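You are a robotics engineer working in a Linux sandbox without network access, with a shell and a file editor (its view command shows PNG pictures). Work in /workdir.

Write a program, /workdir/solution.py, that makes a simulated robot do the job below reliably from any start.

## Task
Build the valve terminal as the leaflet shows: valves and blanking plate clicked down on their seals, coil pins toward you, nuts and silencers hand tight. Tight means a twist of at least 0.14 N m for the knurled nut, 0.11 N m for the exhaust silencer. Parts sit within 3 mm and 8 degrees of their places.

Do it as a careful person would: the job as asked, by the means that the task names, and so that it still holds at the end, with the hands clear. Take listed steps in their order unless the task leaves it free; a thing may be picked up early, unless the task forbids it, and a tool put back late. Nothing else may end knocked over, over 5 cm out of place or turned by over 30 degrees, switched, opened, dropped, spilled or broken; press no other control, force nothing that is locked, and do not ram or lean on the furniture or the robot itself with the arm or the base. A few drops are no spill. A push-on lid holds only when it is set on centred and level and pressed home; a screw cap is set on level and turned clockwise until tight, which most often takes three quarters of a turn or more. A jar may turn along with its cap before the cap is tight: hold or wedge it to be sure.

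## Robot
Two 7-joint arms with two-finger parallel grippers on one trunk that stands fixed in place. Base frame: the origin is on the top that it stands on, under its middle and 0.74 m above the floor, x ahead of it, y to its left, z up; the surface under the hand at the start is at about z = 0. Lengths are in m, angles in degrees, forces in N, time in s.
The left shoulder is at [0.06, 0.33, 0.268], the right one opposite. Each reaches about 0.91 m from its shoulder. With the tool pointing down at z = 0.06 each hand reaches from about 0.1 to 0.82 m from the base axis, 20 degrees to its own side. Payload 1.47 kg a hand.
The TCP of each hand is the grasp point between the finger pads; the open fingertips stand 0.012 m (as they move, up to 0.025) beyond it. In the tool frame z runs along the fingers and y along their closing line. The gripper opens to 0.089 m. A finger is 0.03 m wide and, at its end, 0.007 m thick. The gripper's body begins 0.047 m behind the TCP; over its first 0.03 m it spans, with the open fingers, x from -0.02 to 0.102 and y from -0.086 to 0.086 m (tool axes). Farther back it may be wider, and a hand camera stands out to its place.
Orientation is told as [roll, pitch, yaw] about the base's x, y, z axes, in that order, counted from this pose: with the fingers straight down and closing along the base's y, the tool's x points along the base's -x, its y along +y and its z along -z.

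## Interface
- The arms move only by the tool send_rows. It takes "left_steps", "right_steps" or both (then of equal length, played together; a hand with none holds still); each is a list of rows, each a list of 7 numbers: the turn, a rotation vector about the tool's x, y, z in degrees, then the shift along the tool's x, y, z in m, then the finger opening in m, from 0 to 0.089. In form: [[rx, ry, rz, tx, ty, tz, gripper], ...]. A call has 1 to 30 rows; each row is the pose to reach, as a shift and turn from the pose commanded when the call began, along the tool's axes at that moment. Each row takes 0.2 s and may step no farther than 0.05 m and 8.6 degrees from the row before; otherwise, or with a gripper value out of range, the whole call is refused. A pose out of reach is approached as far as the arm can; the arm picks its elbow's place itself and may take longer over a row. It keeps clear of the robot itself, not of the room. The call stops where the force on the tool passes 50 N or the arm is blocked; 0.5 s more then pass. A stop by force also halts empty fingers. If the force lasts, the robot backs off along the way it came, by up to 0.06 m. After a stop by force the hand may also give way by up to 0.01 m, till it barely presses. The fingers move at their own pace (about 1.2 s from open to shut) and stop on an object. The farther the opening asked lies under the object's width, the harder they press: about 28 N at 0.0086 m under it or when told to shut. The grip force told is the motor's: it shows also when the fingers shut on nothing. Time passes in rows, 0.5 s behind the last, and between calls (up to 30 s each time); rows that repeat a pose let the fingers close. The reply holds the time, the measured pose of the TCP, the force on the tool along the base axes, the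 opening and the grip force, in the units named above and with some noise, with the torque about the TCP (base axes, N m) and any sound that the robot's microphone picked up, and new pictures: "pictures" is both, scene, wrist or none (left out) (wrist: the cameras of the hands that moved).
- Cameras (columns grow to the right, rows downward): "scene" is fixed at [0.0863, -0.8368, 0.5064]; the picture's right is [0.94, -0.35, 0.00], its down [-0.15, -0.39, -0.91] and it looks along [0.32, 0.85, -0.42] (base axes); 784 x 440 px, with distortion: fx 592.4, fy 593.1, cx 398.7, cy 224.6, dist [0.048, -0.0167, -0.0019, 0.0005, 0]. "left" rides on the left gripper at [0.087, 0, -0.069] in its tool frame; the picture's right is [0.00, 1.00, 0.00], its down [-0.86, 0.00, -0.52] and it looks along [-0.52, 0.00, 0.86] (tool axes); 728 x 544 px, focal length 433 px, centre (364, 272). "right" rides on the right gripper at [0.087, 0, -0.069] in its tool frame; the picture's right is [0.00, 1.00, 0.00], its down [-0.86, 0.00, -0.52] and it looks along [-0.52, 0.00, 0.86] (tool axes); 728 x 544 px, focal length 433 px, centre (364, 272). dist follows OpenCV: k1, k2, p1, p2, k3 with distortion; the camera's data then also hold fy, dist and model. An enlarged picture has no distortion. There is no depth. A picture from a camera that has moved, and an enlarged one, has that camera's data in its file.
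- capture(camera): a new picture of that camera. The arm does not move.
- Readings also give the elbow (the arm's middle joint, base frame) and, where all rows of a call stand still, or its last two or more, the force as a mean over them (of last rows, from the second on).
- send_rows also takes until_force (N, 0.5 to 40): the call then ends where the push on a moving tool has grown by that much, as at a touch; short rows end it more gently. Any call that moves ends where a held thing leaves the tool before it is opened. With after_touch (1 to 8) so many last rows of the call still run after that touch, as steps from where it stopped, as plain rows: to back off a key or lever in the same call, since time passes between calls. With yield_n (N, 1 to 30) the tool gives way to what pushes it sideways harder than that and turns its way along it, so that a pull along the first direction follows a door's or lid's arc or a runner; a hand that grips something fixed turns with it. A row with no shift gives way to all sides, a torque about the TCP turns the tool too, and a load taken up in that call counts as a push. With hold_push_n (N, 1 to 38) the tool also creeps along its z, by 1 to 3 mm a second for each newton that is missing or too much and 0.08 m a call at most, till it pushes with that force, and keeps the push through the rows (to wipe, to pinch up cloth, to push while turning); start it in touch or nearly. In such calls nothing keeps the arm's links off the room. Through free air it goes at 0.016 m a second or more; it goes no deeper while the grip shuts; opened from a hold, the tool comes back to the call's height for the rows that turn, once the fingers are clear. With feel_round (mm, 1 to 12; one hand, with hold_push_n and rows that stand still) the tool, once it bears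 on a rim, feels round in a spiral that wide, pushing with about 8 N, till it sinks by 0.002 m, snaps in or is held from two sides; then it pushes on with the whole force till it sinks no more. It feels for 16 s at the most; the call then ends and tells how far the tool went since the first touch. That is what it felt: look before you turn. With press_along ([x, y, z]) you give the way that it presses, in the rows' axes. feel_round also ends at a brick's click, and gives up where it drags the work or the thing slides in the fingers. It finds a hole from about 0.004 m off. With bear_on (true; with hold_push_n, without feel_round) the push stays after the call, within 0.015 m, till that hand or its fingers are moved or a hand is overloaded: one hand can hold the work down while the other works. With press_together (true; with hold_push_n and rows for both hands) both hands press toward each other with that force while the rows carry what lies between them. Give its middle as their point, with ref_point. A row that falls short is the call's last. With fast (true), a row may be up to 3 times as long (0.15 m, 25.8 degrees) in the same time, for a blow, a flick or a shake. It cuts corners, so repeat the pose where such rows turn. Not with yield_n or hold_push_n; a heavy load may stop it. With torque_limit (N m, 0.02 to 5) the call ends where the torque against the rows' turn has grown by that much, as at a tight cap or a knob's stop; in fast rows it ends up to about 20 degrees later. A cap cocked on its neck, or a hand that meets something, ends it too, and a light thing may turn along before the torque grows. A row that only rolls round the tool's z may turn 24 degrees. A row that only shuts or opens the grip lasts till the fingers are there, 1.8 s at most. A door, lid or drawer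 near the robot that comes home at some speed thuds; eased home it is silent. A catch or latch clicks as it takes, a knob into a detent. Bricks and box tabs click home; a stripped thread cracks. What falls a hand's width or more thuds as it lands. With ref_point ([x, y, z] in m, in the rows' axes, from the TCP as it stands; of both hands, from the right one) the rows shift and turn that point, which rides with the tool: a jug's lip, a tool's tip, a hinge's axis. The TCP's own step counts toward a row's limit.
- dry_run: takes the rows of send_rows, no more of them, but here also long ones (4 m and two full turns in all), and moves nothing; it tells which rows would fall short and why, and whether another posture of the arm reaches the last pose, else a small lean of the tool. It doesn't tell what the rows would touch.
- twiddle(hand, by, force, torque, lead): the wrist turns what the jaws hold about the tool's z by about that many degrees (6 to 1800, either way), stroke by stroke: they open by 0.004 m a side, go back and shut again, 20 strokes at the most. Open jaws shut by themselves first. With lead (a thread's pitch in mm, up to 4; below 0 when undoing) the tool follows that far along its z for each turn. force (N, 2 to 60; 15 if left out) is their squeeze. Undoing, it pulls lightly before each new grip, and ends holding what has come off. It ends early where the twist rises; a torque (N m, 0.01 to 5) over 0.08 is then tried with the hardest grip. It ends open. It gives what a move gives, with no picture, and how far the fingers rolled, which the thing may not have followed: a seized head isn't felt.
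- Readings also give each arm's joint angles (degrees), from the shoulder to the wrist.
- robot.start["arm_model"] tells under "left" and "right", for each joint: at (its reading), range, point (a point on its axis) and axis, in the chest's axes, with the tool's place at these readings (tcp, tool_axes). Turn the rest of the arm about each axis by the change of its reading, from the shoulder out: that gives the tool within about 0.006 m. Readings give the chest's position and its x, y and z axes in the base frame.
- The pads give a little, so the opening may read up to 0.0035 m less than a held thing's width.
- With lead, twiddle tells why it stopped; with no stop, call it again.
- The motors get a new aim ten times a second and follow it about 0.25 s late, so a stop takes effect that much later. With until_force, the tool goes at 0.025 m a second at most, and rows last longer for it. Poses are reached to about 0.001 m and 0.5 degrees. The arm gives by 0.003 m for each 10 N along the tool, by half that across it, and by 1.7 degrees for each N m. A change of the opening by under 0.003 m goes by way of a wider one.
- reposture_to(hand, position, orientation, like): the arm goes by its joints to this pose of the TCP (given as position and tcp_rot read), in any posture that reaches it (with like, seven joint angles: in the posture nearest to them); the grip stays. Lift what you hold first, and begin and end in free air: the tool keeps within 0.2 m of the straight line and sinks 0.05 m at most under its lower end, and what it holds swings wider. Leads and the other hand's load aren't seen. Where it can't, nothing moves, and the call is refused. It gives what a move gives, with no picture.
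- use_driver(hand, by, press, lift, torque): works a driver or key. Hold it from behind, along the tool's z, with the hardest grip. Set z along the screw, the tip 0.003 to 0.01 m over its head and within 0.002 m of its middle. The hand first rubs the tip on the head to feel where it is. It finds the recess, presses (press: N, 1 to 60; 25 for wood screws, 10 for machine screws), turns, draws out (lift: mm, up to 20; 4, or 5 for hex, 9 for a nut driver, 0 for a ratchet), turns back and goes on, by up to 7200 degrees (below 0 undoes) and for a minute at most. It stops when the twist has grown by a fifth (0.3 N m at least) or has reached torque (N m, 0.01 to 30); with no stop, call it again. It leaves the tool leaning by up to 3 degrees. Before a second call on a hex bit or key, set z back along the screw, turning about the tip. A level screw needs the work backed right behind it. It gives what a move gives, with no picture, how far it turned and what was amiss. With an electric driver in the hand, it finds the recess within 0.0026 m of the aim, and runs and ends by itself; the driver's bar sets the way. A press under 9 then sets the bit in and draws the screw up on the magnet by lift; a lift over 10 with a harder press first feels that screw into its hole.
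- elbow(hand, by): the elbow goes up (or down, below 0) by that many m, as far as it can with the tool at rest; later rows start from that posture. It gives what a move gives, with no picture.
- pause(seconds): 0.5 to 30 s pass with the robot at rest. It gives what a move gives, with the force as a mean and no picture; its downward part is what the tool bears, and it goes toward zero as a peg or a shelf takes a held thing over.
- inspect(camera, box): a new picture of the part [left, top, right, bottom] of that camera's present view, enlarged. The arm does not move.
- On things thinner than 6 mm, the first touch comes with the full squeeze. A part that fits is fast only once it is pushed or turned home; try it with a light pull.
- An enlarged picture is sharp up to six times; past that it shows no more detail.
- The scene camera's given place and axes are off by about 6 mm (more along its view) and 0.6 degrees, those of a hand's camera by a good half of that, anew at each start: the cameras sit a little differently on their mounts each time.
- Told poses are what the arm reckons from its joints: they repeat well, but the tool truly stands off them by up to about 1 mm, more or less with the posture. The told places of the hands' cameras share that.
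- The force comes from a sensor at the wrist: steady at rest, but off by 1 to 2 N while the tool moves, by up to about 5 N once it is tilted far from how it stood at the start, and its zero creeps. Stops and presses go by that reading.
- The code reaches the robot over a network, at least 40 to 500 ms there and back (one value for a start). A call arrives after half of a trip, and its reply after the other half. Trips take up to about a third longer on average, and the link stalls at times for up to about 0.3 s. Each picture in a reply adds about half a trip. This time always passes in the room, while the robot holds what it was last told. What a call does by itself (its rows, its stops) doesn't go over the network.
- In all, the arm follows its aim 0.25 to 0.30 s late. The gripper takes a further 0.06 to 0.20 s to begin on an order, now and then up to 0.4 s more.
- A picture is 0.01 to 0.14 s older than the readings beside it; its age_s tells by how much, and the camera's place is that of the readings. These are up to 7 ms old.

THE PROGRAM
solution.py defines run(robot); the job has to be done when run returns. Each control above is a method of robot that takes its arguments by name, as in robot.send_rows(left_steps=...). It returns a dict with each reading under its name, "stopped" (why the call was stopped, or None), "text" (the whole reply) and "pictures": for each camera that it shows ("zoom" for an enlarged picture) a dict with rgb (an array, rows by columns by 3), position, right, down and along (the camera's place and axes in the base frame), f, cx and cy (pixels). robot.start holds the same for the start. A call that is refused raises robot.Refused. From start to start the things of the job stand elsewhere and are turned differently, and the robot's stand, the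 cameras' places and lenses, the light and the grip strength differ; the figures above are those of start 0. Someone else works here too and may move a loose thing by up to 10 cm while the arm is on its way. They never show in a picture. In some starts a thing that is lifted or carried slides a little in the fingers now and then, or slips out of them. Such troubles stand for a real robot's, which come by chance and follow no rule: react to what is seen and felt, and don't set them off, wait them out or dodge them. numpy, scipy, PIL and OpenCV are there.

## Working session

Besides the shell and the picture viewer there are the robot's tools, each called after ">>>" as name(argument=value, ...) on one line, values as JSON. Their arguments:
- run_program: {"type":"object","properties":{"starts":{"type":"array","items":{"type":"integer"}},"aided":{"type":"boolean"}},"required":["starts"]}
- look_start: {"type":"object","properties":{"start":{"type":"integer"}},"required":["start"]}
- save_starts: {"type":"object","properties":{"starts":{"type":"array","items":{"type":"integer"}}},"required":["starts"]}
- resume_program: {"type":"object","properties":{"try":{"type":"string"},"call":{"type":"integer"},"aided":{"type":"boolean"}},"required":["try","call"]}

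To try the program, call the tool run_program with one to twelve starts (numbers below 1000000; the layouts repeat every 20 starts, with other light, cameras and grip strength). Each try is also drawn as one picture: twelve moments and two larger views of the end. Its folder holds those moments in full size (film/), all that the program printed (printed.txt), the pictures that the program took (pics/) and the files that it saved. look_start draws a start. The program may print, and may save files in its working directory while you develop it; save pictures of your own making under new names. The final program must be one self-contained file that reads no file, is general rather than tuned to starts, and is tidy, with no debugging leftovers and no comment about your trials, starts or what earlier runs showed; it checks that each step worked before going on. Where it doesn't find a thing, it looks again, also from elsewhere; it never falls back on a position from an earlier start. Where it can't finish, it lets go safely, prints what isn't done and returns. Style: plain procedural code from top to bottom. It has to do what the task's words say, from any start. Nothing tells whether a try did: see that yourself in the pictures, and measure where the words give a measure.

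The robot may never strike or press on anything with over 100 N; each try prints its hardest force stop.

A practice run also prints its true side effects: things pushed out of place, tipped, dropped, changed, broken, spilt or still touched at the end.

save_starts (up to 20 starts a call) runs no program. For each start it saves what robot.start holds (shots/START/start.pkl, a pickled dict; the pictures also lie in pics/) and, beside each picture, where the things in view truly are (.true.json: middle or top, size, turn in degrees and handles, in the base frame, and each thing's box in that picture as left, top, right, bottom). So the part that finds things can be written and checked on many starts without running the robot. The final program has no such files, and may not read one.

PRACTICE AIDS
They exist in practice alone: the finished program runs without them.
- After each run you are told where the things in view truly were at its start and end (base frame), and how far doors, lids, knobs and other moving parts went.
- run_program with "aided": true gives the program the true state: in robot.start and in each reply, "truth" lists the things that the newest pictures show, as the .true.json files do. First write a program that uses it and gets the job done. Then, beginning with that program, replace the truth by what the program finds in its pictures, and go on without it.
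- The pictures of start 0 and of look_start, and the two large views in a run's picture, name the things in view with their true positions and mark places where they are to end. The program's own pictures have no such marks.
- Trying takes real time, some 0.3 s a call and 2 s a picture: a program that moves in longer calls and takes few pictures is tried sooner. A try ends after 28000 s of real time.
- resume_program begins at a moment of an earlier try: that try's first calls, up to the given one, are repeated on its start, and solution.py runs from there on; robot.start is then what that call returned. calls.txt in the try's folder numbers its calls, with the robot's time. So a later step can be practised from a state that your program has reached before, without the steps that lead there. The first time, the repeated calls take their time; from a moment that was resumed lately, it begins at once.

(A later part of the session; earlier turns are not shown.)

```bash
cd /workdir; cat src/d_scene.py src/e_move.py
```

```text
# ---------------------------------------------------------------- finding things in a picture

def best_match(plan, corner, step, points, weights):
    """The level pose at which these weighted points gather most from the plan, and their mean there."""
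    rim = int(np.abs(points).sum(1).max() / step) + 2
    padded = np.pad(plan, rim)
    guesses = []
    for angle in np.arange(-24, 24.1, 1.5):
        cells = np.round(apply(turn(z=angle), points) / step).astype(int) + rim
        votes = sum(weight * padded[x:x + plan.shape[0], y:y + plan.shape[1]] for (x, y, _), weight in zip(cells, weights))
        place = corner + step * np.array(np.unravel_index(votes.argmax(), votes.shape))
        guesses.append((votes.max() / len(points), shift(*place) @ turn(z=angle)))
    return max(guesses, key=first)


def find_manifold(view):
    """The manifold's pose from the pattern of its dark ports, or None."""
    grey = cv2.GaussianBlur(view["rgb"].mean(2, dtype=np.float32), (0, 0), 0.8) + 5
    dark = 1 - grey / cv2.morphologyEx(grey, cv2.MORPH_CLOSE, np.ones((31, 31), np.uint8))
    corner = np.array([150.0, -450.0])
    plan = from_above(view, (dark * view["open"]).astype(np.float32), DECK, corner, (500, 1000), 1.0)
    spots = np.clip(cv2.GaussianBlur(plan, (0, 0), 2) - cv2.GaussianBlur(plan, (0, 0), 9), -0.1, 0.25)
    votes, pose = best_match(spots, corner, 1, [(x, y, 0) for _, x, y in PORTS], [1] * len(PORTS))
    pose, share = refine([view], SHAPES["manifold"], pose, np.array([10, 10, 5, 1, 1, 5.0]), (3, 2, 1.5))
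    return shift(*pose[:2, 3]) @ turn(z=heading(pose)) if votes > 0.165 and share > 0.6 else None


def fit_mount(views, manifold):
    """How the camera truly sits, against its told place, and the manifold's pose, from several views."""
    ports = np.array([(x, y, DECK) for _, x, y in PORTS] + [(x, y, DECK) for x in (-28, 28) for y in (-90, 0, 90)])
    seen = []
    for view in views:
        _, pose = sweep([view], SHAPES["manifold"], manifold, lattice(15, 1), 1.0)
        pose, share = refine([view], SHAPES["manifold"], pose, np.array([10, 10, 5, 1, 1, 5.0]), (3, 2, 1, 0.8))
        pixels = project(view, apply(pose, ports))
        if share > 0.55:
            seen.append((view, ports[in_picture(view, pixels)], pixels[in_picture(view, pixels)]))
    if len(seen) < 3:
        return None

    def unpack(x):
        return shift(*x[:3]) @ turn(*x[3:6]), manifold @ shift(*x[6:8]) @ turn(z=x[8])

    def misses(x):
        mount, pose = unpack(x)
        gaps = [(project(dict(view, pose=view["told"] @ mount), apply(pose, points)) - pixels).ravel()
                for view, points, pixels in seen]
        return np.concatenate(gaps + [x[:3] / 10, x[3:6]])

    return unpack(least_squares(misses, np.zeros(9), loss="soft_l1", f_scale=0.5).x)


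HUES = {"green": (-160, -128, 0.3), "yellow": (-90, -73, 0.6), "brown": (-73, -50, 0.28),
        "orange": (-50, -18, 0.42), "red": (-15, 10, 0.4), "blue": (100, 145, 0.35)}


def tints(view):
    """Log brightness and the log ratios of red and of blue to green."""
    red, green, blue = cv2.split(np.log(cv2.GaussianBlur(view["rgb"].astype(np.float32), (0, 0), 1.2) + 8))
    return cv2.merge([(red + green + blue) / 3, red - green, blue - green])


def bench_tint(views, manifold):
    found = []
    for view in views:
        pixels = project(view, apply(manifold @ shift(-60), lattice(200, 10)))
        found.append(sample(tints(view), pixels[None])[0][in_sight(view, pixels)])
    return np.median(np.vstack(found), axis=0)


def colour_mask(view, colour):
    """Where the picture has this colour. Colours are told against the bench, which is a little green."""
    if colour not in view:
        light, red, blue = cv2.split(tints(view) - view["tint"] - np.float32([0, 0.08, 0.08]))
        hue, depth = np.degrees(np.arctan2(blue, red)), np.hypot(red, blue)
        masks = {name: (hue > low) & (hue < high) & (depth > least) for name, (low, high, least) in HUES.items()}
        masks["bench"] = (red + blue < -0.095) & (np.abs(red - blue) < 0.12) & (depth < 0.22)
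        masks["grey"] = (depth < 0.16) & (light > -0.9) & ~masks["bench"]
        masks["dark"] = light < -0.8
        masks["pit"] = masks["dark"] & (cv2.morphologyEx(light, cv2.MORPH_BLACKHAT, np.ones((31, 31))) > 0.25)
        masks["black"] = (depth < 0.3) & masks["dark"] & ~masks["bench"]
        view.update({name: (mask & view["open"]).astype(np.uint8) for name, mask in masks.items()})
    return view[colour]


def colour_share(views, colour, points):
    """The share of this colour at the points, over all views that have them in sight."""
    found = []
    for view in views:
        pixels = project(view, points)
        found.extend(sample(colour_mask(view, colour), pixels[None])[0][in_sight(view, pixels)])
    return np.mean(found) if found else 0.0


def changed(view, old):
    """Where the view differs from an older one that was taken from about the same place."""
    pixels = np.dstack(np.meshgrid(*map(np.arange, view["open"].shape[::-1])))
    now, before = tints(view), sample(tints(old), project(old, on_level(view, pixels, DECK)))
    before += np.median((now - before)[view["open"]], axis=0)
    beyond = np.maximum(now - cv2.dilate(before, np.ones((3, 3))), cv2.erode(before, np.ones((3, 3))) - now)
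    marks = cv2.morphologyEx((beyond > [0.12, 0.07, 0.07]).any(2).astype(np.uint8), cv2.MORPH_OPEN, np.ones((2, 2)))
    return cv2.morphologyEx(marks, cv2.MORPH_CLOSE, np.ones((11, 11)))


def bench_plan(views, area, things=()):
    """In cells of 2 mm: 1 where some view shows the bare bench, -1 where something unknown covers it, else 0."""
    bare = covered = False
    for view in views:
        known = outline_mask(view, things, 2)
        clear = (colour_mask(view, "bench") | cv2.dilate(colour_mask(view, "yellow"), np.ones((9, 9)))) > 0
        bare = bare | from_above(view, (clear & ~known).astype(np.uint8), 0, *area, 2)
        covered = covered | from_above(view, (view["open"] & ~clear & ~known).astype(np.uint8), 0, *area, 2)
    return np.where(bare, 1.0, -1.0 * covered).astype(np.float32)


def find_leaflet(views, manifold):
    """The pose of the leaflet's stand, from its foot: bare bench before it and beside it."""
    area = manifold[:2, 3] + (70, -420), (220, 840)
    along = np.arange(-200, 201, 20)
    before = [(-5, y, 0) for y in along] + [(x, y, 0) for x in (3, 9, 15) for y in (-226, -218, 218, 226)]
    behind = [(5, y, 0) for y in along] + [(30, y, 0) for y in along] + [(5, y, 0) for y in (-207, -204, 204, 207)]
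    votes, pose = best_match(bench_plan(views, area), area[0], 2, before + behind, [1] * len(before) + [-1] * len(behind))
    return pose if votes > 0.5 else None


def find_clutter(views, area, things):
    """Points on whatever else lies flat on the bench."""
    covered = (bench_plan(views, area, things) < 0).astype(np.uint8)
    cells = np.argwhere(cv2.erode(covered, np.ones((3, 3)))[::2, ::2])
    return np.c_[area[0] + 4 * cells, np.full(len(cells), 13.0)]


def blobs(views, kind, colour, levels, area, others):
    """Places on these levels with a patch of the part's colour and about its size, the plainest first."""
    unknown = [(view["open"] & ~outline_mask(view, others, 0)).astype(np.float32) for view in views]
    merits, spread = [], BLOB_SIZE[kind] / 2
    for z in levels:
        votes = sum(from_above(view, colour_mask(view, colour) * mask, z, *area, 2) for view, mask in zip(views, unknown))
        plan = votes / np.maximum(sum(from_above(view, mask, z, *area, 2) for view, mask in zip(views, unknown)), 1)
        merits.append(cv2.GaussianBlur(plan, (0, 0), spread) - cv2.GaussianBlur(plan, (0, 0), 2.2 * spread))
    merit, level = np.max(merits, axis=0), np.argmax(merits, axis=0)
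    peaks = np.argwhere((merit == cv2.dilate(merit, np.ones((9, 9)))) & (merit > 0.1))
    return [np.array([*(area[0] + 2 * peak), levels[level[tuple(peak)]]])
            for peak in sorted(peaks, key=lambda peak: -merit[tuple(peak)])]


def best_views(views, place, size, others):
    around = place + lattice(size, size / 2)
    bodies = [(inverse(pose), shape["planes"]) for shape, pose in others]
    merits = []
    for view in views:
        clear = in_sight(view, project(view, place + 2 * (around - place)))
        for back, planes in bodies:
            clear[clear] = ~hidden(apply(back, around[clear]), apply(back, view["pose"][:3, 3]), planes)
        offset = view["pose"][:3, 3] - place
        merits.append(max(0, clear.mean() - 0.4) ** 2 * offset[2] / (offset @ offset))
    return [views[i] for i in np.argsort(merits)[::-1][:3] if merits[i] > 0.45 * max(merits)]


def nearby(things, place, reach=80):
    return [(shape, pose) for shape, pose in things if gap_to(shape, pose, place) < reach]


def likeness(views, kind, pose, others):
    """1 where the part's sides look as they should in this pose; each wrong patch halves it."""
    result = 1.0
    for shade, wanted, points in PATCHES.get(kind, []):
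        points, found = apply(pose, points), []
        for view in views:
            pixels = project(view, points)
            keep = in_sight(view, pixels)
            for shape, at in [(SHAPES[kind], pose), *others]:
                keep &= ~hidden(apply(inverse(at), points), apply(inverse(at), view["pose"][:3, 3]), shape["planes"])
            found.extend(sample(colour_mask(view, shade), pixels[None])[0][keep] == wanted)
        if len(found) > 7:
            result *= np.interp(np.mean(found), (0.05, 0.3) if shade == "grey" else (0.3, 0.65), (0.5, 1))
    return result


def rate(views, kind, colour, pose, others):
    """How well the views bear this pose out (0 to 1): by its edges, its colour and the bench around it."""
    core = core_of(kind, pose)
    if core[:, 2].min() < -1 or any(gap_to(shape, at, core).min() < -2.7 for shape, at in others):
        return 0.0
    edges, _ = sweep(views, SHAPES[kind], pose, np.zeros((1, 3)), 0.6, others)
    inside = min(1.0, colour_share(views, colour, core) / 0.45)
    thing, spill = [(SHAPES[kind], pose)], []
    for view in views:
        rim = outline_mask(view, thing, 6) & ~outline_mask(view, thing, 2.5) & ~outline_mask(view, others, 1)
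        spill.extend((colour_mask(view, colour) | colour_mask(view, "black"))[rim & view["open"]])
    outside = np.clip(1.2 - (3.3 if kind == "blank" else 1.6) * np.sum(spill) / (len(spill) + 20), 0.2, 1)
    return edges * inside * outside * likeness(views, kind, pose, others)


def settle(views, kind, colour, pose, others, askew=False):
    """A part's pose drawn onto its edges, with its rating. Unless it lies askew, it keeps its height and tilt."""
    turning = SYMMETRY[kind] > 1 or abs(pose[2, 2]) < 0.99
    freedom = np.array([10.0, 10, 10, 20, 20, 20]) * [1, 1, askew, askew, askew, turning]
    pose, _ = refine(views, SHAPES[kind], pose, freedom, (3, 2.5, 1.5, 0.8) if askew else (2.5, 1.5, 0.8), others)
    return rate(views, kind, colour, pose, others), pose


def fit_part(views, kind, colour, place, rests, others):
    """The rating and pose of a part seen near this place, resting in one of the given ways."""
    views, others = best_views(views, place, BLOB_SIZE[kind], others), nearby(others, place)
    guesses = []
    for rest in rests if views else []:
        for angle in range(0, SYMMETRY[kind] if abs(rest[2, 2]) > 0.99 else 360, 12):
            pose = turn(z=angle) @ rest
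            middle = middle_of(kind, pose)
            centre = np.mean([on_level(view, project(view, place), middle[2]) for view in views], axis=0)
            guesses.append(sweep(views[:2], SHAPES[kind], shift(*(centre - middle)) @ pose, lattice(9, 1.5), 1.2))
    return max((settle(views, kind, colour, pose, others)
                for pose in likeliest(views, kind, guesses, 2 + 2 * len(rests), others)), key=first, default=(0.0, None))


def fit_askew(views, kind, colour, place, others):
    """The rating and pose of a part that may lean on something or lie on top of it."""
    offsets = np.vstack([lattice(7.5, 2.5) + (0, 0, z) for z in range(-12, 7, 6)])
    guesses, others = [], nearby(others, place)
    for tilt in ASKEW if SYMMETRY[kind] > 1 else [(0, angle) for angle in range(0, 181, 12)]:
        for angle in range(0, 360, 15):
            pose = turn(z=angle) @ resting(kind, tilt)
            x, y, z = place - middle_of(kind, pose)
            guesses.append(sweep(views, SHAPES[kind], shift(x, y, max(z, 12)) @ pose, offsets, 1.5))
    return max((settle(views, kind, colour, pose, others, True) for pose in likeliest(views, kind, guesses, 20, others)),
               key=first)


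def likeliest(views, kind, guesses, count, others):
    guesses = sorted(guesses, key=first, reverse=True)[:5 * count]
    guesses = [(score * likeness(views, kind, pose, others) ** 0.3, pose) for score, pose in guesses]
    return [pose for _, pose in sorted(guesses, key=first, reverse=True)[:count]]


def find_parts(views, kind, colour, area, rests, others):
    """The ratings and poses of such parts in the area, the best first."""
    z = np.mean([middle_of(kind, rest)[2] for rest in rests])
    places = (place for place in blobs(views, kind, colour, [z], area, others)
              if colour_share(views, "bench", place + circle(3 * BLOB_SIZE[kind], 0)) > 0.1
              and not nearby(others, place, 1))
    fits = [fit_part(views, kind, colour, place, rests, others) for place in itertools.islice(places, 20)]
    found = []
    for score, pose in sorted(fits, key=first, reverse=True):
        if score > 0 and all(apart(pose, other) > 15 for _, other in found):
            found.append((score, pose))
    return found
# ---------------------------------------------------------------- moving the arms

SIDE = {"left": 1, "right": -1}
SHOULDER = {"left": shift(60, 330), "right": shift(60, -330)}
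DOWN = np.diag([-1.0, 1.0, -1.0, 1.0])
CAMERA = shift(86.6, 0, -69.8) @ turn(y=-31.15) @ turn(z=90)
WIDE = 89.0
HEADROOM = 80.0
REST_JOINTS = [-60, -5, 0, 114, 0, 71, 0]
# The room round each arm's column and shoulder that the robot keeps its hands out of.
ARM_ROOM = np.vstack([circle(75 if z < 200 else 100, z, 60, y) for z in range(0, 520, 10) for y in (-330, 330)])


def tool_pose(cell, hand):
    pose = shift(*np.multiply(cell["reading"][hand + "_position"], 1000))
    pose[:3, :3] = Rotation.from_euler("xyz", cell["reading"][hand + "_tcp_rot"], degrees=True).as_matrix()
    return pose @ DOWN


def opening(cell, hand):
    return 1000 * cell["reading"][hand + "_gripper_width"]


def bearing(hand, pose):
    x, y = pose[:2, 3] - SHOULDER[hand][:2, 3]
    return np.degrees(np.arctan2(y, x))


def wrist_roll(hand, pose):
    """How far the tool is turned about the upright from the middle of the wrist's range."""
    flat = pose @ DOWN
    return wrap(np.degrees(np.arctan2(flat[1, 0] - flat[0, 1], flat[0, 0] + flat[1, 1])) - bearing(hand, pose) - 180)


def line(hand, start, end, step=45.0, swing=8.0):
    """Poses on the straight way to the end, turning the way round that the wrist can follow."""
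    yaw0, yaw1 = (wrist_roll(hand, pose) + bearing(hand, pose) + 180 for pose in (start, end))
    tilt0, tilt1 = rotation_vector(start @ DOWN @ turn(z=-yaw0)), rotation_vector(end @ DOWN @ turn(z=-yaw1))
    way = end[:3, 3] - start[:3, 3]
    count = int(max(np.linalg.norm(way) / step, (abs(yaw1 - yaw0) + 1.5 * np.linalg.norm(tilt1 - tilt0)) / swing)) + 1
    return [shift(*(start[:3, 3] + t * way)) @ turn(*(tilt0 + t * (tilt1 - tilt0)))
            @ turn(z=yaw0 + t * (yaw1 - yaw0)) @ DOWN for t in np.arange(1, count + 1) / count]


def rows_for(cell, hand, poses):
    back, last, rows = inverse(cell["aim"][hand]), np.zeros(3), []
    for pose in poses:
        short = rotation_vector(back @ pose)
        long = short - 360 * unit(short)
        last = short if np.linalg.norm(short - last) <= np.linalg.norm(long - last) else long
        rows.append([float(x) for x in (*last, *(back @ pose)[:3, 3] / 1000, cell["grip"][hand] / 1000)])
    return {hand + "_steps": rows}


def command(cell, control, **arguments):
    """Use one of the robot's controls and keep its readings. Tells whether the robot took the call."""
    try:
        cell["reading"] = getattr(cell["robot"], control)(**arguments)
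    except cell["robot"].Refused as refusal:  #dbg except cell["robot"].Refused:
        note("REFUSED", control, refusal)  #dbg
        return False
    return True


def send(cell, hand, poses, **options):
    """Lead the tool through these poses. Tells whether it came to the last one without a stop."""
    for i in range(0, len(poses), 30):
        if not command(cell, "send_rows", **rows_for(cell, hand, poses[i:i + 30]), **options):
            return False
        cell["aim"][hand], reached = poses[i:i + 30][-1], tool_pose(cell, hand)
        trace(cell, hand, options)  #dbg
        astray = np.linalg.norm((reached - cell["aim"][hand])[:3, 3]) > 8 or angle_between(reached, cell["aim"][hand]) > 4
        if cell["reading"]["stopped"] or astray:
            cell["aim"][hand] = reached
            return False
    return True


def glide(cell, hand, pose, step=20.0, **options):
    return send(cell, hand, line(hand, cell["aim"][hand], pose, step), **options)


def set_grip(cell, hand, width):
    rows = 2 + int(abs(width - opening(cell, hand)) / 14)
    cell["grip"][hand] = float(np.clip(width, 0, WIDE))
    send(cell, hand, [cell["aim"][hand]] * rows)


def clearance(cloud, pose, boxes):
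    """The least distance, up to 15 mm, between the points and the boxes that ride with the pose."""
    local = pose[:3, :3].T @ (cloud - pose[:3, 3]).T
    for axis in range(3):
        local = local[:, (local[axis] > boxes[:, axis].min() - 15) & (local[axis] < boxes[:, axis].max() + 15)]
    beyond = np.maximum(boxes[:, :, :1] - local, local - boxes[:, :, 1:])
    return (np.linalg.norm(np.maximum(beyond, 0), axis=1) + np.minimum(beyond.max(1), 0)).min(initial=15.0)


def lowest(pose, boxes):
    return pose[2, 3] + (boxes * pose[2, :3, None]).min(2).sum(1).min()


def known_things(cell, without=None):
    return cell["fixed"] + [(SHAPES[part["kind"]], part["pose"]) for part in cell["parts"] if part is not without]


def obstacles(cell, without=None):
    skins = [apply(pose, shape["skin"]) for shape, pose in known_things(cell, without)]
    return np.vstack([cell["clutter"], ARM_ROOM] + skins)


def detours(hand, start, end):
    """Lists of stops between two poses: none, one on an arc round the shoulder, or one over the middle of the bench."""
    way = [start] + line(hand, start, end, 10, 5)
    halfway, radii = way[len(way) // 2], [apart(pose, SHOULDER[hand]) for pose in way]
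    arc = SHOULDER[hand] @ turn(z=(bearing(hand, start) + bearing(hand, end)) / 2) @ shift(360)
    choices = [[], [shift(*(arc - halfway)[:2, 3]) @ halfway], [shift(330 - halfway[0, 3]) @ halfway]]
    return choices[1:] if min(radii) < min(radii[0], radii[-1], 280) - 15 else choices


def route(hand, start, end, cloud, boxes):
    """The corners of a way up, across and down that keeps clear of the obstacles."""
    best = np.inf, None
    for lift in (0, 20, 40, 70, 120, 200):
        one, other = (shift(z=max(0, HEADROOM + lift - lowest(pose, boxes))) @ pose for pose in (start, end))
        for detour in detours(hand, one, other):
            stops, cost = [start, one, *detour, other, end], lift / 4 + 10 * len(detour)
            for pose in (pose for a, b in zip(stops, stops[1:]) for pose in line(hand, a, b, 25, 15)):
                if cost < best[0] and lowest(pose, boxes) > HEADROOM - 15:
                    cost += max(0, 12 - clearance(cloud, pose, boxes)) ** 3 / 10
            best = min(best, (cost, stops), key=first)
    return best[1]


def travel(cell, hand, end, load=None):
    """Bring the tool to this pose through free air; the load is the part that it holds."""
    boxes = gripper_boxes(max(cell["grip"][hand], opening(cell, hand)))
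    if load:
        boxes = with_load(boxes, load["kind"], load["held"])
    stops = route(hand, cell["aim"][hand], end, obstacles(cell, load), boxes)
    legs = [line(hand, a, b, 45, 14) + [b] for a, b in zip(stops, stops[1:]) if not np.allclose(a, b)]
    send(cell, hand, sum(legs, []) + [end], fast=True)
    miss = np.linalg.norm((tool_pose(cell, hand) - end)[:3, 3])
    if miss > 3:
        cell["aim"][hand] = tool_pose(cell, hand)
    return not cell["reading"]["stopped"] and (miss <= 3 or miss < 20 and glide(cell, hand, end))


def with_load(boxes, kind, held):
    corners = apply(held, SHAPES[kind]["corners"])
    return np.vstack([boxes, [np.c_[corners.min(0), corners.max(0)]]])


def in_reach(cell, hand, stops):
    stops = [cell["aim"][hand]] + stops
    poses = [pose for a, b in zip(stops, stops[1:]) if not np.allclose(a, b) for pose in line(hand, a, b, 250, 60)]
    try:
        text = cell["robot"].dry_run(**rows_for(cell, hand, poses[:30]))["text"]
    except cell["robot"].Refused as refusal:  #dbg except cell["robot"].Refused:
        note("dry run refused", refusal)  #dbg
        return False
    if "fall short" in text: note("dry", text[:260].replace("\n", " "))  #dbg
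    return "fall short" not in text


def rest_pose(hand):
    return SHOULDER[hand] @ turn(z=60 * SIDE[hand]) @ shift(450, 0, 280) @ turn(z=180) @ DOWN


def twisted(cell, hand):
    joints = cell["reading"][hand + "_joint angles"]
    return abs(joints[0]) > 140 or abs(joints[2]) > 100 or abs(joints[4]) > 70


def parked(cell, hand):
    return apart(cell["aim"][hand], rest_pose(hand)) < 20


def park(cell, hand):
    """Put the arm out to its side, with its elbow up."""
    pose = rest_pose(hand)
    if not parked(cell, hand):
        travel(cell, hand, pose)
    if np.abs(np.subtract(cell["reading"][hand + "_joint angles"], REST_JOINTS)).max() > 35:
        command(cell, "reposture_to", hand=hand, position=list(pose[:3, 3] / 1000), orientation=[0, 0, heading(pose)],
                like=REST_JOINTS)
        cell["aim"][hand] = tool_pose(cell, hand)


def unwind(cell, hand):
    """Turn the wrist away from the nearer end of its range."""
    way = SIDE[hand] * np.sign(cell["reading"][hand + "_joint angles"][6])
    send(cell, hand, [cell["aim"][hand] @ turn(z=way * angle) for angle in (15, 30, 45, 60)])


def give_way(cell, hand):
    """Clear the bench for this hand."""
    other = "right" if hand == "left" else "left"
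    if not parked(cell, other):
        park(cell, other)


def look(cell, hand):
    picture = cell["robot"].capture(camera=hand)["pictures"][hand]
    told = shift(*np.multiply(picture["position"], 1000))
    told[:3, :3] = Rotation.from_matrix(np.transpose([picture[axis] for axis in ("right", "down", "along")])).as_matrix()
    rgb = np.asarray(picture["rgb"], np.uint8)
    view = {"rgb": rgb, "bytes": rgb.tobytes(), "told": told, "pose": told @ cell["mount"][hand], "f": picture["f"],
            "centre": np.array([picture["cx"], picture["cy"]]) - 0.5, "tint": cell["tint"][hand],
            "open": np.ones(rgb.shape[:2], bool)}
    view["fingers"] = finger_shape(opening(cell, hand)), told @ inverse(CAMERA)
    view["open"] = ~outline_mask(view, [view["fingers"]], 3)
    keep(cell, hand, view)  #dbg
    return view
```

```bash
cd /workdir; cat src/f_stock.py src/g_plan.py
```

```text
# ---------------------------------------------------------------- knowing what lies where

KIT = {("seal", "orange"): 5, ("valve", "yellow"): 1, ("valve", "green"): 1, ("valve", "red"): 1, ("valve", "blue"): 1,
       ("coil", "black"): 4, ("silencer", "brown"): 2, ("blank", "grey"): 1, ("nut", "grey"): 4}
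PASS_MARK = {"seal": 0.35, "valve": 0.25, "coil": 0.36, "silencer": 0.3, "blank": 0.27, "nut": 0.32}


def viewpoint(cell, x, y, z, yaw=180, pitch=0):
    return cell["manifold"] @ shift(x, y, z) @ turn(y=pitch) @ turn(z=yaw) @ DOWN


def look_from(cell, hand, poses):
    give_way(cell, hand)
    views = []
    for pose in poses:
        cell["grip"][hand] = WIDE
        if not travel(cell, hand, pose):
            park(cell, hand)
            travel(cell, hand, pose)
        views.append(look(cell, hand))
    return views


def three_sides(cell, place, height):
    """A hand, and poses for it that show a place from three sides."""
    above = shift(*place[:2], height)
    hand = min(SIDE, key=lambda hand: abs(apart(above, SHOULDER[hand]) - 400) + 130 * parked(cell, hand))
    cloud, boxes, poses = obstacles(cell), gripper_boxes(WIDE), []
    for roll in (-120, 0, 120) if wrist_roll(hand, cell["aim"][hand]) < 0 else (120, 0, -120):
        for inward in np.linspace(0, 1, 11):
            pose = shift(*inward * (cell["manifold"] - above)[:2, 3]) @ above
            pose = pose @ turn(z=bearing(hand, pose) + 180 + roll) @ DOWN @ shift(25)
            if clearance(cloud, pose, boxes) > 14 and 220 < apart(pose, SHOULDER[hand]) < 620:
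                break
        poses.append(pose)
    return hand, poses


def look_round(cell, place, height):
    return look_from(cell, *three_sides(cell, place, height))


def bench_area(cell):
    return np.array([0, cell["manifold"][1, 3] - 460]), (760, 950)


def survey(cell):
    """Find the manifold, true up both cameras on it and map the bench. Tells whether that worked."""
    for hand in SIDE:
        unwind(cell, hand)
    for x, y in itertools.product((360, 440, 280), (80, -80, 240)):
        cell["manifold"] = find_manifold(*look_from(cell, "left", [shift(x, y, 310) @ turn(z=180) @ DOWN]))
        if cell["manifold"] is not None:
            break
    else:
        return False
    everything, measured = [], []
    for hand, side in SIDE.items():
        for rise in (0, 25, 50):
            views = look_from(cell, hand, [shift(z=rise) @ pose for pose in (
                viewpoint(cell, 60, 230 * side, 310, pitch=-25), viewpoint(cell, -30, 230 * side, 300),
                shift(270, 60 * side, 280) @ turn(z=180) @ DOWN, viewpoint(cell, 0, 110 * side, 240, 180 + 90 * side),
                viewpoint(cell, 10, 0, 230, pitch=-10), viewpoint(cell, 0, -60 * side, 170, 180 - 90 * side))])
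            fit = fit_mount(views, cell["manifold"])
            if fit:
                break
        else:
            return False
        cell["mount"][hand], cell["manifold"] = fit
        cell["tint"][hand] = bench_tint(views, cell["manifold"])
        everything += [dict(view, pose=view["told"] @ fit[0], tint=cell["tint"][hand]) for view in views]
        measured.append([*fit[1][:2, 3], heading(fit[1])])
        note("mount", hand, fit[0][:3, 3], rotation_vector(fit[0]), measured[-1])  #dbg
    x, y, angle = np.mean(measured, axis=0)
    cell["manifold"] = shift(x, y) @ turn(z=angle)
    cell["fixed"] += [(SHAPES[name], cell["manifold"]) for name in ("manifold", "room")]
    leaflet = find_leaflet(everything, cell["manifold"])
    if leaflet is not None:
        cell["fixed"].append((SHAPES["leaflet"], leaflet))
    for kind, colour in KIT:
        for pose in newcomers(cell, everything, kind, colour, [resting(kind, z=RACK * (kind == "seal"))]):
            remember(cell, kind, colour, pose)
        if kind == "seal" and len(cell["parts"]) > 1:
            places = sorted((part["pose"][:2, 3] for part in cell["parts"]), key=lambda place: place[1])
            along = places[-1] - places[0]
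            cell["fixed"].append((SHAPES["rack"], shift(*(places[0] + along / 2))
                                  @ turn(z=np.degrees(np.arctan2(-along[0], along[1])))))
    cell["clutter"] = find_clutter(everything, bench_area(cell), known_things(cell))
    parts = [(SHAPES[part["kind"]], part["pose"]) for part in cell["parts"]]
    without_parts = [dict(view, open=view["open"] & ~outline_mask(view, parts, 6)) for view in everything]
    cell["backdrop"] = {(kind, colour): without_parts for kind, colour in KIT if not lacking(cell, kind, colour)}
    return True


def lacking(cell, kind, colour):
    """How many parts of this sort have no known place."""
    return KIT[kind, colour] - sum((part["kind"], part["colour"]) == (kind, colour) for part in cell["parts"])


def loose_parts(cell, kind, colour):
    return [part for part in cell["parts"] if (part["kind"], part["colour"], part["mounted"]) == (kind, colour, False)]


def remember(cell, kind, colour, pose):
    cell["parts"].append({"kind": kind, "colour": colour, "pose": pose, "mounted": False})
    cell["clutter"] = cell["clutter"][gap_to(SHAPES[kind], pose, cell["clutter"]) > 20]


def forget(cell, part, *places):
    """Note that the part is missing: it is to be sought round these places and where it last lay."""
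    cell["parts"] = [other for other in cell["parts"] if other is not part]
    cell["missing"].append((part["kind"], part["colour"], [*places, part["pose"][:3, 3]]))


def stands_out(cell, views, kind, colour, points):
    """Whether the views show more of the part's colour at these points than the bench has without its parts."""
    backdrop = cell["backdrop"].get((kind, colour), [])
    return colour_share(views, colour, points) > 1.3 * colour_share(backdrop, colour, points)


def newcomers(cell, views, kind, colour, rests):
    """The poses of those parts of one sort in the views whose places aren't known."""
    found = find_parts(views, kind, colour, bench_area(cell), rests, known_things(cell))
    for score, pose in found[:lacking(cell, kind, colour) + 1]: note("found" if score > PASS_MARK[kind] else "rejected", kind, colour, score, pose, stands_out(cell, views, kind, colour, core_of(kind, pose)))  #dbg
    poses = [pose for score, pose in found
             if score > PASS_MARK[kind] * (1 if stands_out(cell, views, kind, colour, core_of(kind, pose)) else 1.4)]
    return poses[:lacking(cell, kind, colour)]


def recheck(cell, views, part, share):
    """Measure a loose part anew if the views show this share of it, or forget it if it is gone."""
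    kind, middle = part["kind"], middle_of(part["kind"], part["pose"])
    views = [view for view in best_views(views, middle, BLOB_SIZE[kind], known_things(cell, part))
             if pixels_per_mm(view, middle) > 1.1]
    if not views or in_sight(views[0], project(views[0], apply(part["pose"], SHAPES[kind]["skin"]))).mean() < share:
        return
    others = nearby(known_things(cell, part), middle)
    _, pose = sweep(views, SHAPES[kind], part["pose"], lattice(8, 1), 1.0, others)
    score, pose = settle(views, kind, part["colour"], pose, others)
    if score < 0.5:
        fresh, turned = fit_part(views, kind, part["colour"], middle, [pose], others)
        score, pose = (fresh, twin(kind, turned, pose)) if fresh > 1.15 * score else (score, pose)
    note("   again" if score > PASS_MARK[kind] else "lost", kind, part["colour"], score, pose)  #dbg
    if score > PASS_MARK[kind]:
        part["pose"] = pose
    else:
        forget(cell, part)


def take_stock(cell, views, wanted=None):
    """Bring the places of the loose parts up to date; that of the wanted one even if it is partly hidden."""
    for part in cell["parts"]:
        if not part["mounted"]:
            recheck(cell, views, part, 0.45 if part is wanted else 0.8)


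def same_sort(cell, kind, colour):
    return [(SHAPES[kind], part["pose"]) for part in cell["parts"] if (part["kind"], part["colour"]) == (kind, colour)]


def patches(cell, views, kind, colour, middle, reach, top, others):
    """Places round the middle, up to this height, where the part's colour shows apart from the other things."""
    walls = [(shape, pose) for shape, pose in cell["fixed"] if shape["corners"][:, 2].max() > 100]
    places = blobs(views, kind, colour, range(4, top, 8), (middle[:2] - reach, (2 * reach, 2 * reach)), others)
    return [place for place in places[:40] if not nearby(others + walls, place, 3)]


def suspects(cell, views, kind, colour, middle, reach):
    """Patches of the part's colour that nothing known accounts for. Grey and black tell only on the bare bench."""
    top, others = (115, same_sort(cell, kind, colour)) if colour in HUES else (30, known_things(cell))
    return [place for place in patches(cell, views, kind, colour, middle, reach, top, others)
            if stands_out(cell, views, kind, colour, place + lattice(6, 3))]


def picture_terminal(cell):
    """Keep views of the terminal as it stands: a grey or black part that falls on it shows only as a change."""
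    hand, poses = three_sides(cell, apply(cell["manifold"], (-20, 0, 0)), 250)
    cell["before"] = hand, poses, look_from(cell, hand, poses)
    take_stock(cell, cell["before"][2])


def changes(cell, kind, colour):
    """Places on and round the terminal where the part's colour has newly appeared."""
    hand, poses, earlier = cell["before"]
    views = look_from(cell, hand, poses)
    for view, old in zip(views, earlier):
        view[colour] = colour_mask(view, colour) & changed(view, old)
    return patches(cell, views, kind, colour, cell["manifold"][:3, 3], 250, 115, same_sort(cell, kind, colour))


def examine(cell, kind, colour, place):
    """Look closely at a place, and note the part that lies there, however it lies."""
    views = look_round(cell, place, 170)
    take_stock(cell, views)
    others = known_things(cell)
    if colour in HUES or not nearby(others, place, 25):
        near = suspects(cell, views, kind, colour, place, 80)
        place = next((spot for spot in near if np.linalg.norm((spot - place)[:2]) < 40), place)
    score, pose = fit_part(views, kind, colour, place, all_rests(kind), others)
    note("examined", kind, place, score, pose, truth_near(cell, kind, place))  #dbg
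    if score < 0.45 or nearby(others, place, 45):
        fresh, askew = fit_askew(views, kind, colour, place, others)
        note("askew", fresh, askew)  #dbg
        score, pose = (fresh, twin(kind, askew, np.eye(4))) if fresh > 1.12 * score else (score, pose)
    if score > PASS_MARK[kind]:
        remember(cell, kind, colour, pose)


def leads(cell, kind, colour, stations):
    """Places where a missing part may lie: plain sightings as they come, then the doubtful ones."""
    doubtful = []
    for number, station in enumerate(stations):
        views = look_round(cell, station, 240)
        take_stock(cell, views)
        yield from (middle_of(kind, pose) for pose in newcomers(cell, views, kind, colour, all_rests(kind)))
        spots = suspects(cell, views, kind, colour, station, 250)
        note("suspects", spots[:4])  #dbg
        doubtful += spots[:2]
        if colour in HUES:
            yield from spots[:1]
        elif number == 0 and cell["before"]:
            spots = changes(cell, kind, colour); note("changes", spots[:5])  #dbg
            yield from spots[:2]  #dbg yield from changes(cell, kind, colour)[:2]
    yield from doubtful


def search(cell, kind, colour, stations):
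    """Look round these places, one after the other, until a missing part of this sort shows."""
    missing, tried = lacking(cell, kind, colour), []
    for spot in leads(cell, kind, colour, stations) if missing else ():
        if all(np.linalg.norm(spot - other) > 20 for other in tried):
            tried.append(spot)
            examine(cell, kind, colour, spot)
            if lacking(cell, kind, colour) < missing:
                return


def search_everywhere(cell, kind, colour):
    search(cell, kind, colour, apply(cell["manifold"], [
        (0, 0, 0), (-130, 100, 0), (70, 100, 0), (70, 320, 0), (-110, 320, 0),
        (-130, -100, 0), (70, -100, 0), (70, -290, 0), (-110, -290, 0)]))
# ---------------------------------------------------------------- choosing a grasp

ENDS, FLANKS, FACES = [turn(z=90), turn(z=270)], [turn(), turn(z=180)], [turn(x=90), turn(x=-90)]
ALL_ROUND = [turn(z=angle) for angle in range(0, 360, 20)]
# Point between the pads, turns of the hand about the part, width, how far the tips pass the point, drawback.
HOLDS = {
    "seal": [((0, 0, 2.2), ENDS, 48, 5.5, 0), ((0, 0, 2.2), ENDS, 48, 1.4, 3), ((0, 0, 2.2), FLANKS, 30, 1.2, 6)],
    "blank": [((0, 0, 9), ENDS, 50, 6, 0), ((0, 0, 9), FLANKS, 30, 6, 4)],
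    "valve": [((0, 0, 18), ENDS, 50, 13, 0), ((0, 0, 18), ENDS, 50, 4, 2), ((0, 0, 18), FLANKS, 30, 10, 4),
              ((9, 0, 48), ALL_ROUND, 10, 11, 10)],
    "coil": [((0, 0, 13), FLANKS, 28, 7, 0), ((0, 0, 15), FLANKS, 28, 0, 3), ((-3, 0, 21), ENDS, 36, 2.5, 8),
             ((0, 0, 13.3), FACES, 26.7, 7, 0)],
    "nut": [((0, 0, 5.5), ALL_ROUND, 18.6, 4, 0), ((0, 0, 5.5), ALL_ROUND, 18.6, 2.5, 2)],
    "silencer": [((0, 0, 40), ALL_ROUND, 19.6, 6, 0)],
}
# Heights above the seat at which a part is let go where the fingers have no room further down: it slides the rest.
SLIDES = {"seal": (4.5,), "coil": (0, 23)}
PLAY = 10.0
# The drawbacks of putting a part down to take it anew, and of just moving it into the open to look at it again.
REGRASP, ROUGH = 16.0, 55.0


def grasps(kind, pose):
    """The ways to hold a part that lies so: the tool's pose in the part's frame, the width and a drawback."""
    for point, turns, width, depth, drawback in HOLDS[kind]:
        tips = gripper_boxes(width)[:2]
        for about, pitch in itertools.product(turns, range(-180, 180, 15)):
            facing = shift(*point) @ about @ turn(y=pitch)
            tilt = lean(pose @ facing)
            for aside in (0, -9, 9) if tilt < 76 and abs((pose @ facing)[2, 1]) < 0.35 else ():
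                take = pose @ facing @ DOWN @ shift(aside, 0, depth - tip_reach(width))
                sunk = max(0, 0.7 - lowest(take, tips))
                if sunk < 0.1 + 5 * np.sin(np.radians(tilt)):
                    yield inverse(pose) @ shift(z=sunk) @ take, width, drawback + tilt / 8 + abs(aside) / 3 + sunk


def rough_grasps(kind, pose):
    """Grasps from straight above for a part that lies anyhow: it settles between the pads."""
    middle = middle_of(kind, pose)
    for angle, depth, aside in itertools.product(range(0, 360, 15), (min(7, middle[2] - 1), 0, -6), (0, -9, 9)):
        facing = shift(*middle) @ turn(z=angle) @ DOWN @ shift(aside)
        skin = apply(inverse(facing) @ pose, SHAPES[kind]["skin"])
        across, caught = (skin[(np.abs(skin[:, 0]) < 16) & (skin[:, 2] < depth + more), 1] for more in (2, -2))
        if len(caught):
            width = np.ptp(across)
            take = facing @ shift(0, across.min() + width / 2, depth - tip_reach(width))
            unsure = 40 * (1 - np.abs((inverse(pose) @ take)[:3, 1]).max()) + 3 * (width - np.ptp(caught))
            yield inverse(pose) @ take, width, unsure + width / 8 - depth / 2 + abs(aside) / 3


def strain(hand, pose):
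    """How awkward a pose is for the arm."""
    wrist = pose @ shift(z=-247)
    reach, squeeze = apart(wrist, SHOULDER[hand]), 220 - min(apart(wrist, shoulder) for shoulder in SHOULDER.values())
    return (max(0, abs(wrist_roll(hand, pose)) - 110) ** 2 / 300 + max(0, 290 - reach) ** 2 / 900
            + max(0, reach - 580) ** 2 / 300 + max(0, squeeze) ** 2 / 40)


def crowding(cloud, poses, width, opened):
    """A drawback that grows as the hand, open or shut on the part, comes near the obstacles at these poses."""
    boxes = np.vstack([gripper_boxes(width)[:2], gripper_boxes(opened)])
    tips = lowest(poses[0], boxes[:2])
    cloud = cloud[cloud[:, 2] > tips - 0.5]
    room = np.inf if lowest(poses[0], boxes[4:]) > 2 and tips > -2 else -np.inf
    for pose in poses:
        if room > -1:
            room = min(room, clearance(cloud, pose, boxes))
    return max(0, 5 - room) ** 2 if room > -1 else np.inf


def stand_off(pose, width):
    """The pose from which the hand looks at a part before it goes in: back along the fingers."""
    back = pose @ shift(z=-70)
    return shift(z=max(0, HEADROOM - lowest(back, gripper_boxes(width))) * (lean(pose @ DOWN) < 20)) @ back


def free_spots(cell, hand, part):
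    """A few places on the bench, well apart and with room for the hand, where a part can be put down."""
    spots = apply(cell["manifold"], list(itertools.product(range(-150, 101, 25), range(-325, 401, 25), [0])))
    room, _ = cKDTree(obstacles(cell, part)[:, :2]).query(spots[:, :2])
    reach = np.linalg.norm(spots - SHOULDER[hand][:3, 3], axis=1)
    costs = np.maximum(0, 80 - room) ** 2 / 3 + np.linalg.norm(spots - part["pose"][:3, 3], axis=1) / 4 + abs(reach - 420)
    chosen = []
    for spot in spots[np.argsort(costs)][:60]:
        if all(np.linalg.norm(spot - other) > 70 for other in chosen):
            chosen.append(spot)
    return [shift(*spot) for spot in chosen[:4]]


def releases(part, grasp):
    """How the part could be let go on the bench so that it comes to rest upright, or a step nearer to that.

    Gives a drawback, its pose in the fingers and its pose at rest: it may tip the last bit by itself.
    """
    kind, corners = part["kind"], SHAPES[part["kind"]]["edges"][:, :3]
    halfway = {"coil": [(0, 90)], "blank": [(90, 0), (-90, 0)], "valve": [(0, -90), (90, 0), (-90, 0)],
               "nut": [90 * grasp[:2, 1], -90 * grasp[:2, 1]]}.get(kind, [])
    balance = OVER[kind][:3, 3] / 2 if kind in OVER else CORES[kind].mean(0)
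    for tilt, short in itertools.product([(0, 0)] + halfway * int(lean(part["pose"]) > 60), (0, -15, 15, -30, 30)):
        rest = resting(kind, tilt)
        axis = (rest @ grasp)[:3, 1]
        held, further = (turn(*(angle * axis)) @ rest for angle in (short, short + 12 * np.sign(short)))
        heights = [apply(pose, balance)[2] - apply(pose, corners)[:, 2].min() for pose in (held, further)]
        same = any(tilt) and rest[2, :3] @ part["pose"][2, :3] > 0.9
        if abs(axis[2]) < 0.1 and heights[1] >= heights[0] and lean(held @ grasp @ DOWN) < 76 and not same:
            pivot = corners[apply(held, corners)[:, 2].argmin()]
            held = shift(*(apply(rest, pivot) - apply(held, pivot))) @ held
            yield REGRASP + lean(rest) / 6 + lean(held @ grasp @ DOWN) / 12 + abs(short) / 8, held, rest


def goals(cloud, part, plan, seat, spots):
    """Where this grasp can bring the part, with the drawback of each: to its seat or to a free spot."""
    kind, hand, grasp, width = part["kind"], plan["hand"], plan["grasp"], plan["width"]
    found = []
    if mountable(part, grasp):
        angles = range(0, 360, SYMMETRY[kind]) if SYMMETRY[kind] > 1 else [105 - wrist_roll(hand, seat @ grasp)]
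        for angle, short in itertools.product(angles, SLIDES.get(kind, (0,))):
            goal = seat @ turn(z=angle)
            cost = short / 15 + crowding(cloud, [shift(z=short) @ goal @ grasp], width, width + 7) / 20
            found.append((cost, {"goal": goal, "rest": goal, "short": short, "direct": True}))
    for (cost, held, rest), spot in itertools.product(releases(part, grasp), spots):
        for roll in (0,) if lean(held @ grasp @ DOWN) < 20 else range(-120, 121, 60):
            at = spot @ turn(z=roll - wrist_roll(hand, spot @ held @ grasp))
            leave = at @ held @ grasp
            found.append((cost + crowding(cloud, [leave, leave @ shift(z=-65)], width, width + 30),
                          {"goal": at @ held, "rest": at @ rest, "short": 0, "direct": False}))
    roll = wrist_roll(hand, part["pose"] @ grasp)
    return sorted(((cost + strain(hand, end["goal"] @ grasp) + abs(roll - wrist_roll(hand, end["goal"] @ grasp)) / 300, end)
                   for cost, end in found if cost < np.inf), key=first)


def mountable(part, grasp):
    """Whether the part can go on its seat in this grasp. Off a nut's middle, the fingers would sweep over the next one."""
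    unfit = part["kind"] == "valve" and grasp[2, 3] > 50 or part["kind"] == "nut" and apart(grasp, np.eye(4)) > 1
    return lean(part["pose"]) < 5 and lean(grasp @ DOWN) < 1 and not unfit


def same_take(a, b):
    return np.linalg.norm((a - b)[:3, 3]) < 12 and abs(a[:3, 1] @ b[:3, 1]) > 0.93 and a[:3, 2] @ b[:3, 2] > 0.98


def plans(cell, part, seat, failed):
    """The ways to take the part, each with its goals, the best first. A rough grasp has no goals."""
    kind, pose, cloud = part["kind"], part["pose"], obstacles(cell, part)
    spots = {hand: free_spots(cell, hand, part) for hand in SIDE}
    holds = [(*hold, anyhow) for hold in grasps(kind, pose) for anyhow in (False, True)]
    holds += [(*hold, True) for hold in rough_grasps(kind, pose)]
    drafts = []
    for hand, (grasp, width, drawback, anyhow) in itertools.product(SIDE, holds):
        cost = drawback + ROUGH * anyhow + strain(hand, pose @ grasp) + parked(cell, hand)
        cost += 3 * sum(same_take(pose @ grasp, take) for take in failed) ** 3
        least = cost + REGRASP * (not anyhow and not mountable(part, grasp))
        plan = {"hand": hand, "grasp": grasp, "width": width, "rough": anyhow, "direct": False}
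        drafts.append((least, len(drafts), cost, plan, None))
    heapq.heapify(drafts)
    while drafts and drafts[0][0] < 200:
        _, number, cost, plan, ends = heapq.heappop(drafts)
        if ends is not None:
            yield dict(plan, cost=cost), [end for _, end in ends]  #dbg yield plan, [end for _, end in ends]
            continue
        width, take, ends = plan["width"], pose @ plan["grasp"], []
        cost += crowding(cloud, [take, take @ shift(z=-30), stand_off(take, width + PLAY)], width, width + PLAY)
        if cost < np.inf and clearance(SHAPES[kind]["skin"], plan["grasp"], gripper_boxes(width + 3)) > -0.5:
            if not plan["rough"]:
                ends = goals(cloud, part, plan, seat, spots[plan["hand"]])
                cost += ends[0][0] if ends else np.inf
            heapq.heappush(drafts, (cost, number, cost, plan, ends))


def choose_plan(cell, part, seat, failed):
    """The best plan that the arm can follow, or None."""
    cloud, refused = obstacles(cell, part), []
    for plan, ends in itertools.islice(plans(cell, part, seat, failed), 150):
        hand, take, boxes = plan["hand"], part["pose"] @ plan["grasp"], gripper_boxes(plan["width"] + PLAY)
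        if any(hand == other and angle_between(take, pose) < 10 and apart(take, pose) < 6 for other, pose in refused):
            continue
        give_way(cell, hand)
        above = stand_off(take, plan["width"] + PLAY)
        for end in ends[:1] * 2 + [end for end in ends[1:4] if end["direct"] == ends[0]["direct"]] or [{}] * 2:
            way = route(hand, cell["aim"][hand], above, cloud, boxes) + [take]
            if end:
                leave = end["goal"] @ plan["grasp"]
                way += route(hand, above, shift(z=70) @ leave, cloud, boxes) + [leave]
            if in_reach(cell, hand, way):
                note("plan", hand, "rough" if plan["rough"] else "direct" if end["direct"] else "put down", plan["cost"], "w", plan["width"], part["pose"], take @ DOWN, *([leave @ DOWN, end["goal"], end["short"]] if end else []))  #dbg
                return {**plan, **end}
            park(cell, hand)
        refused.append((hand, take))
    return None
```

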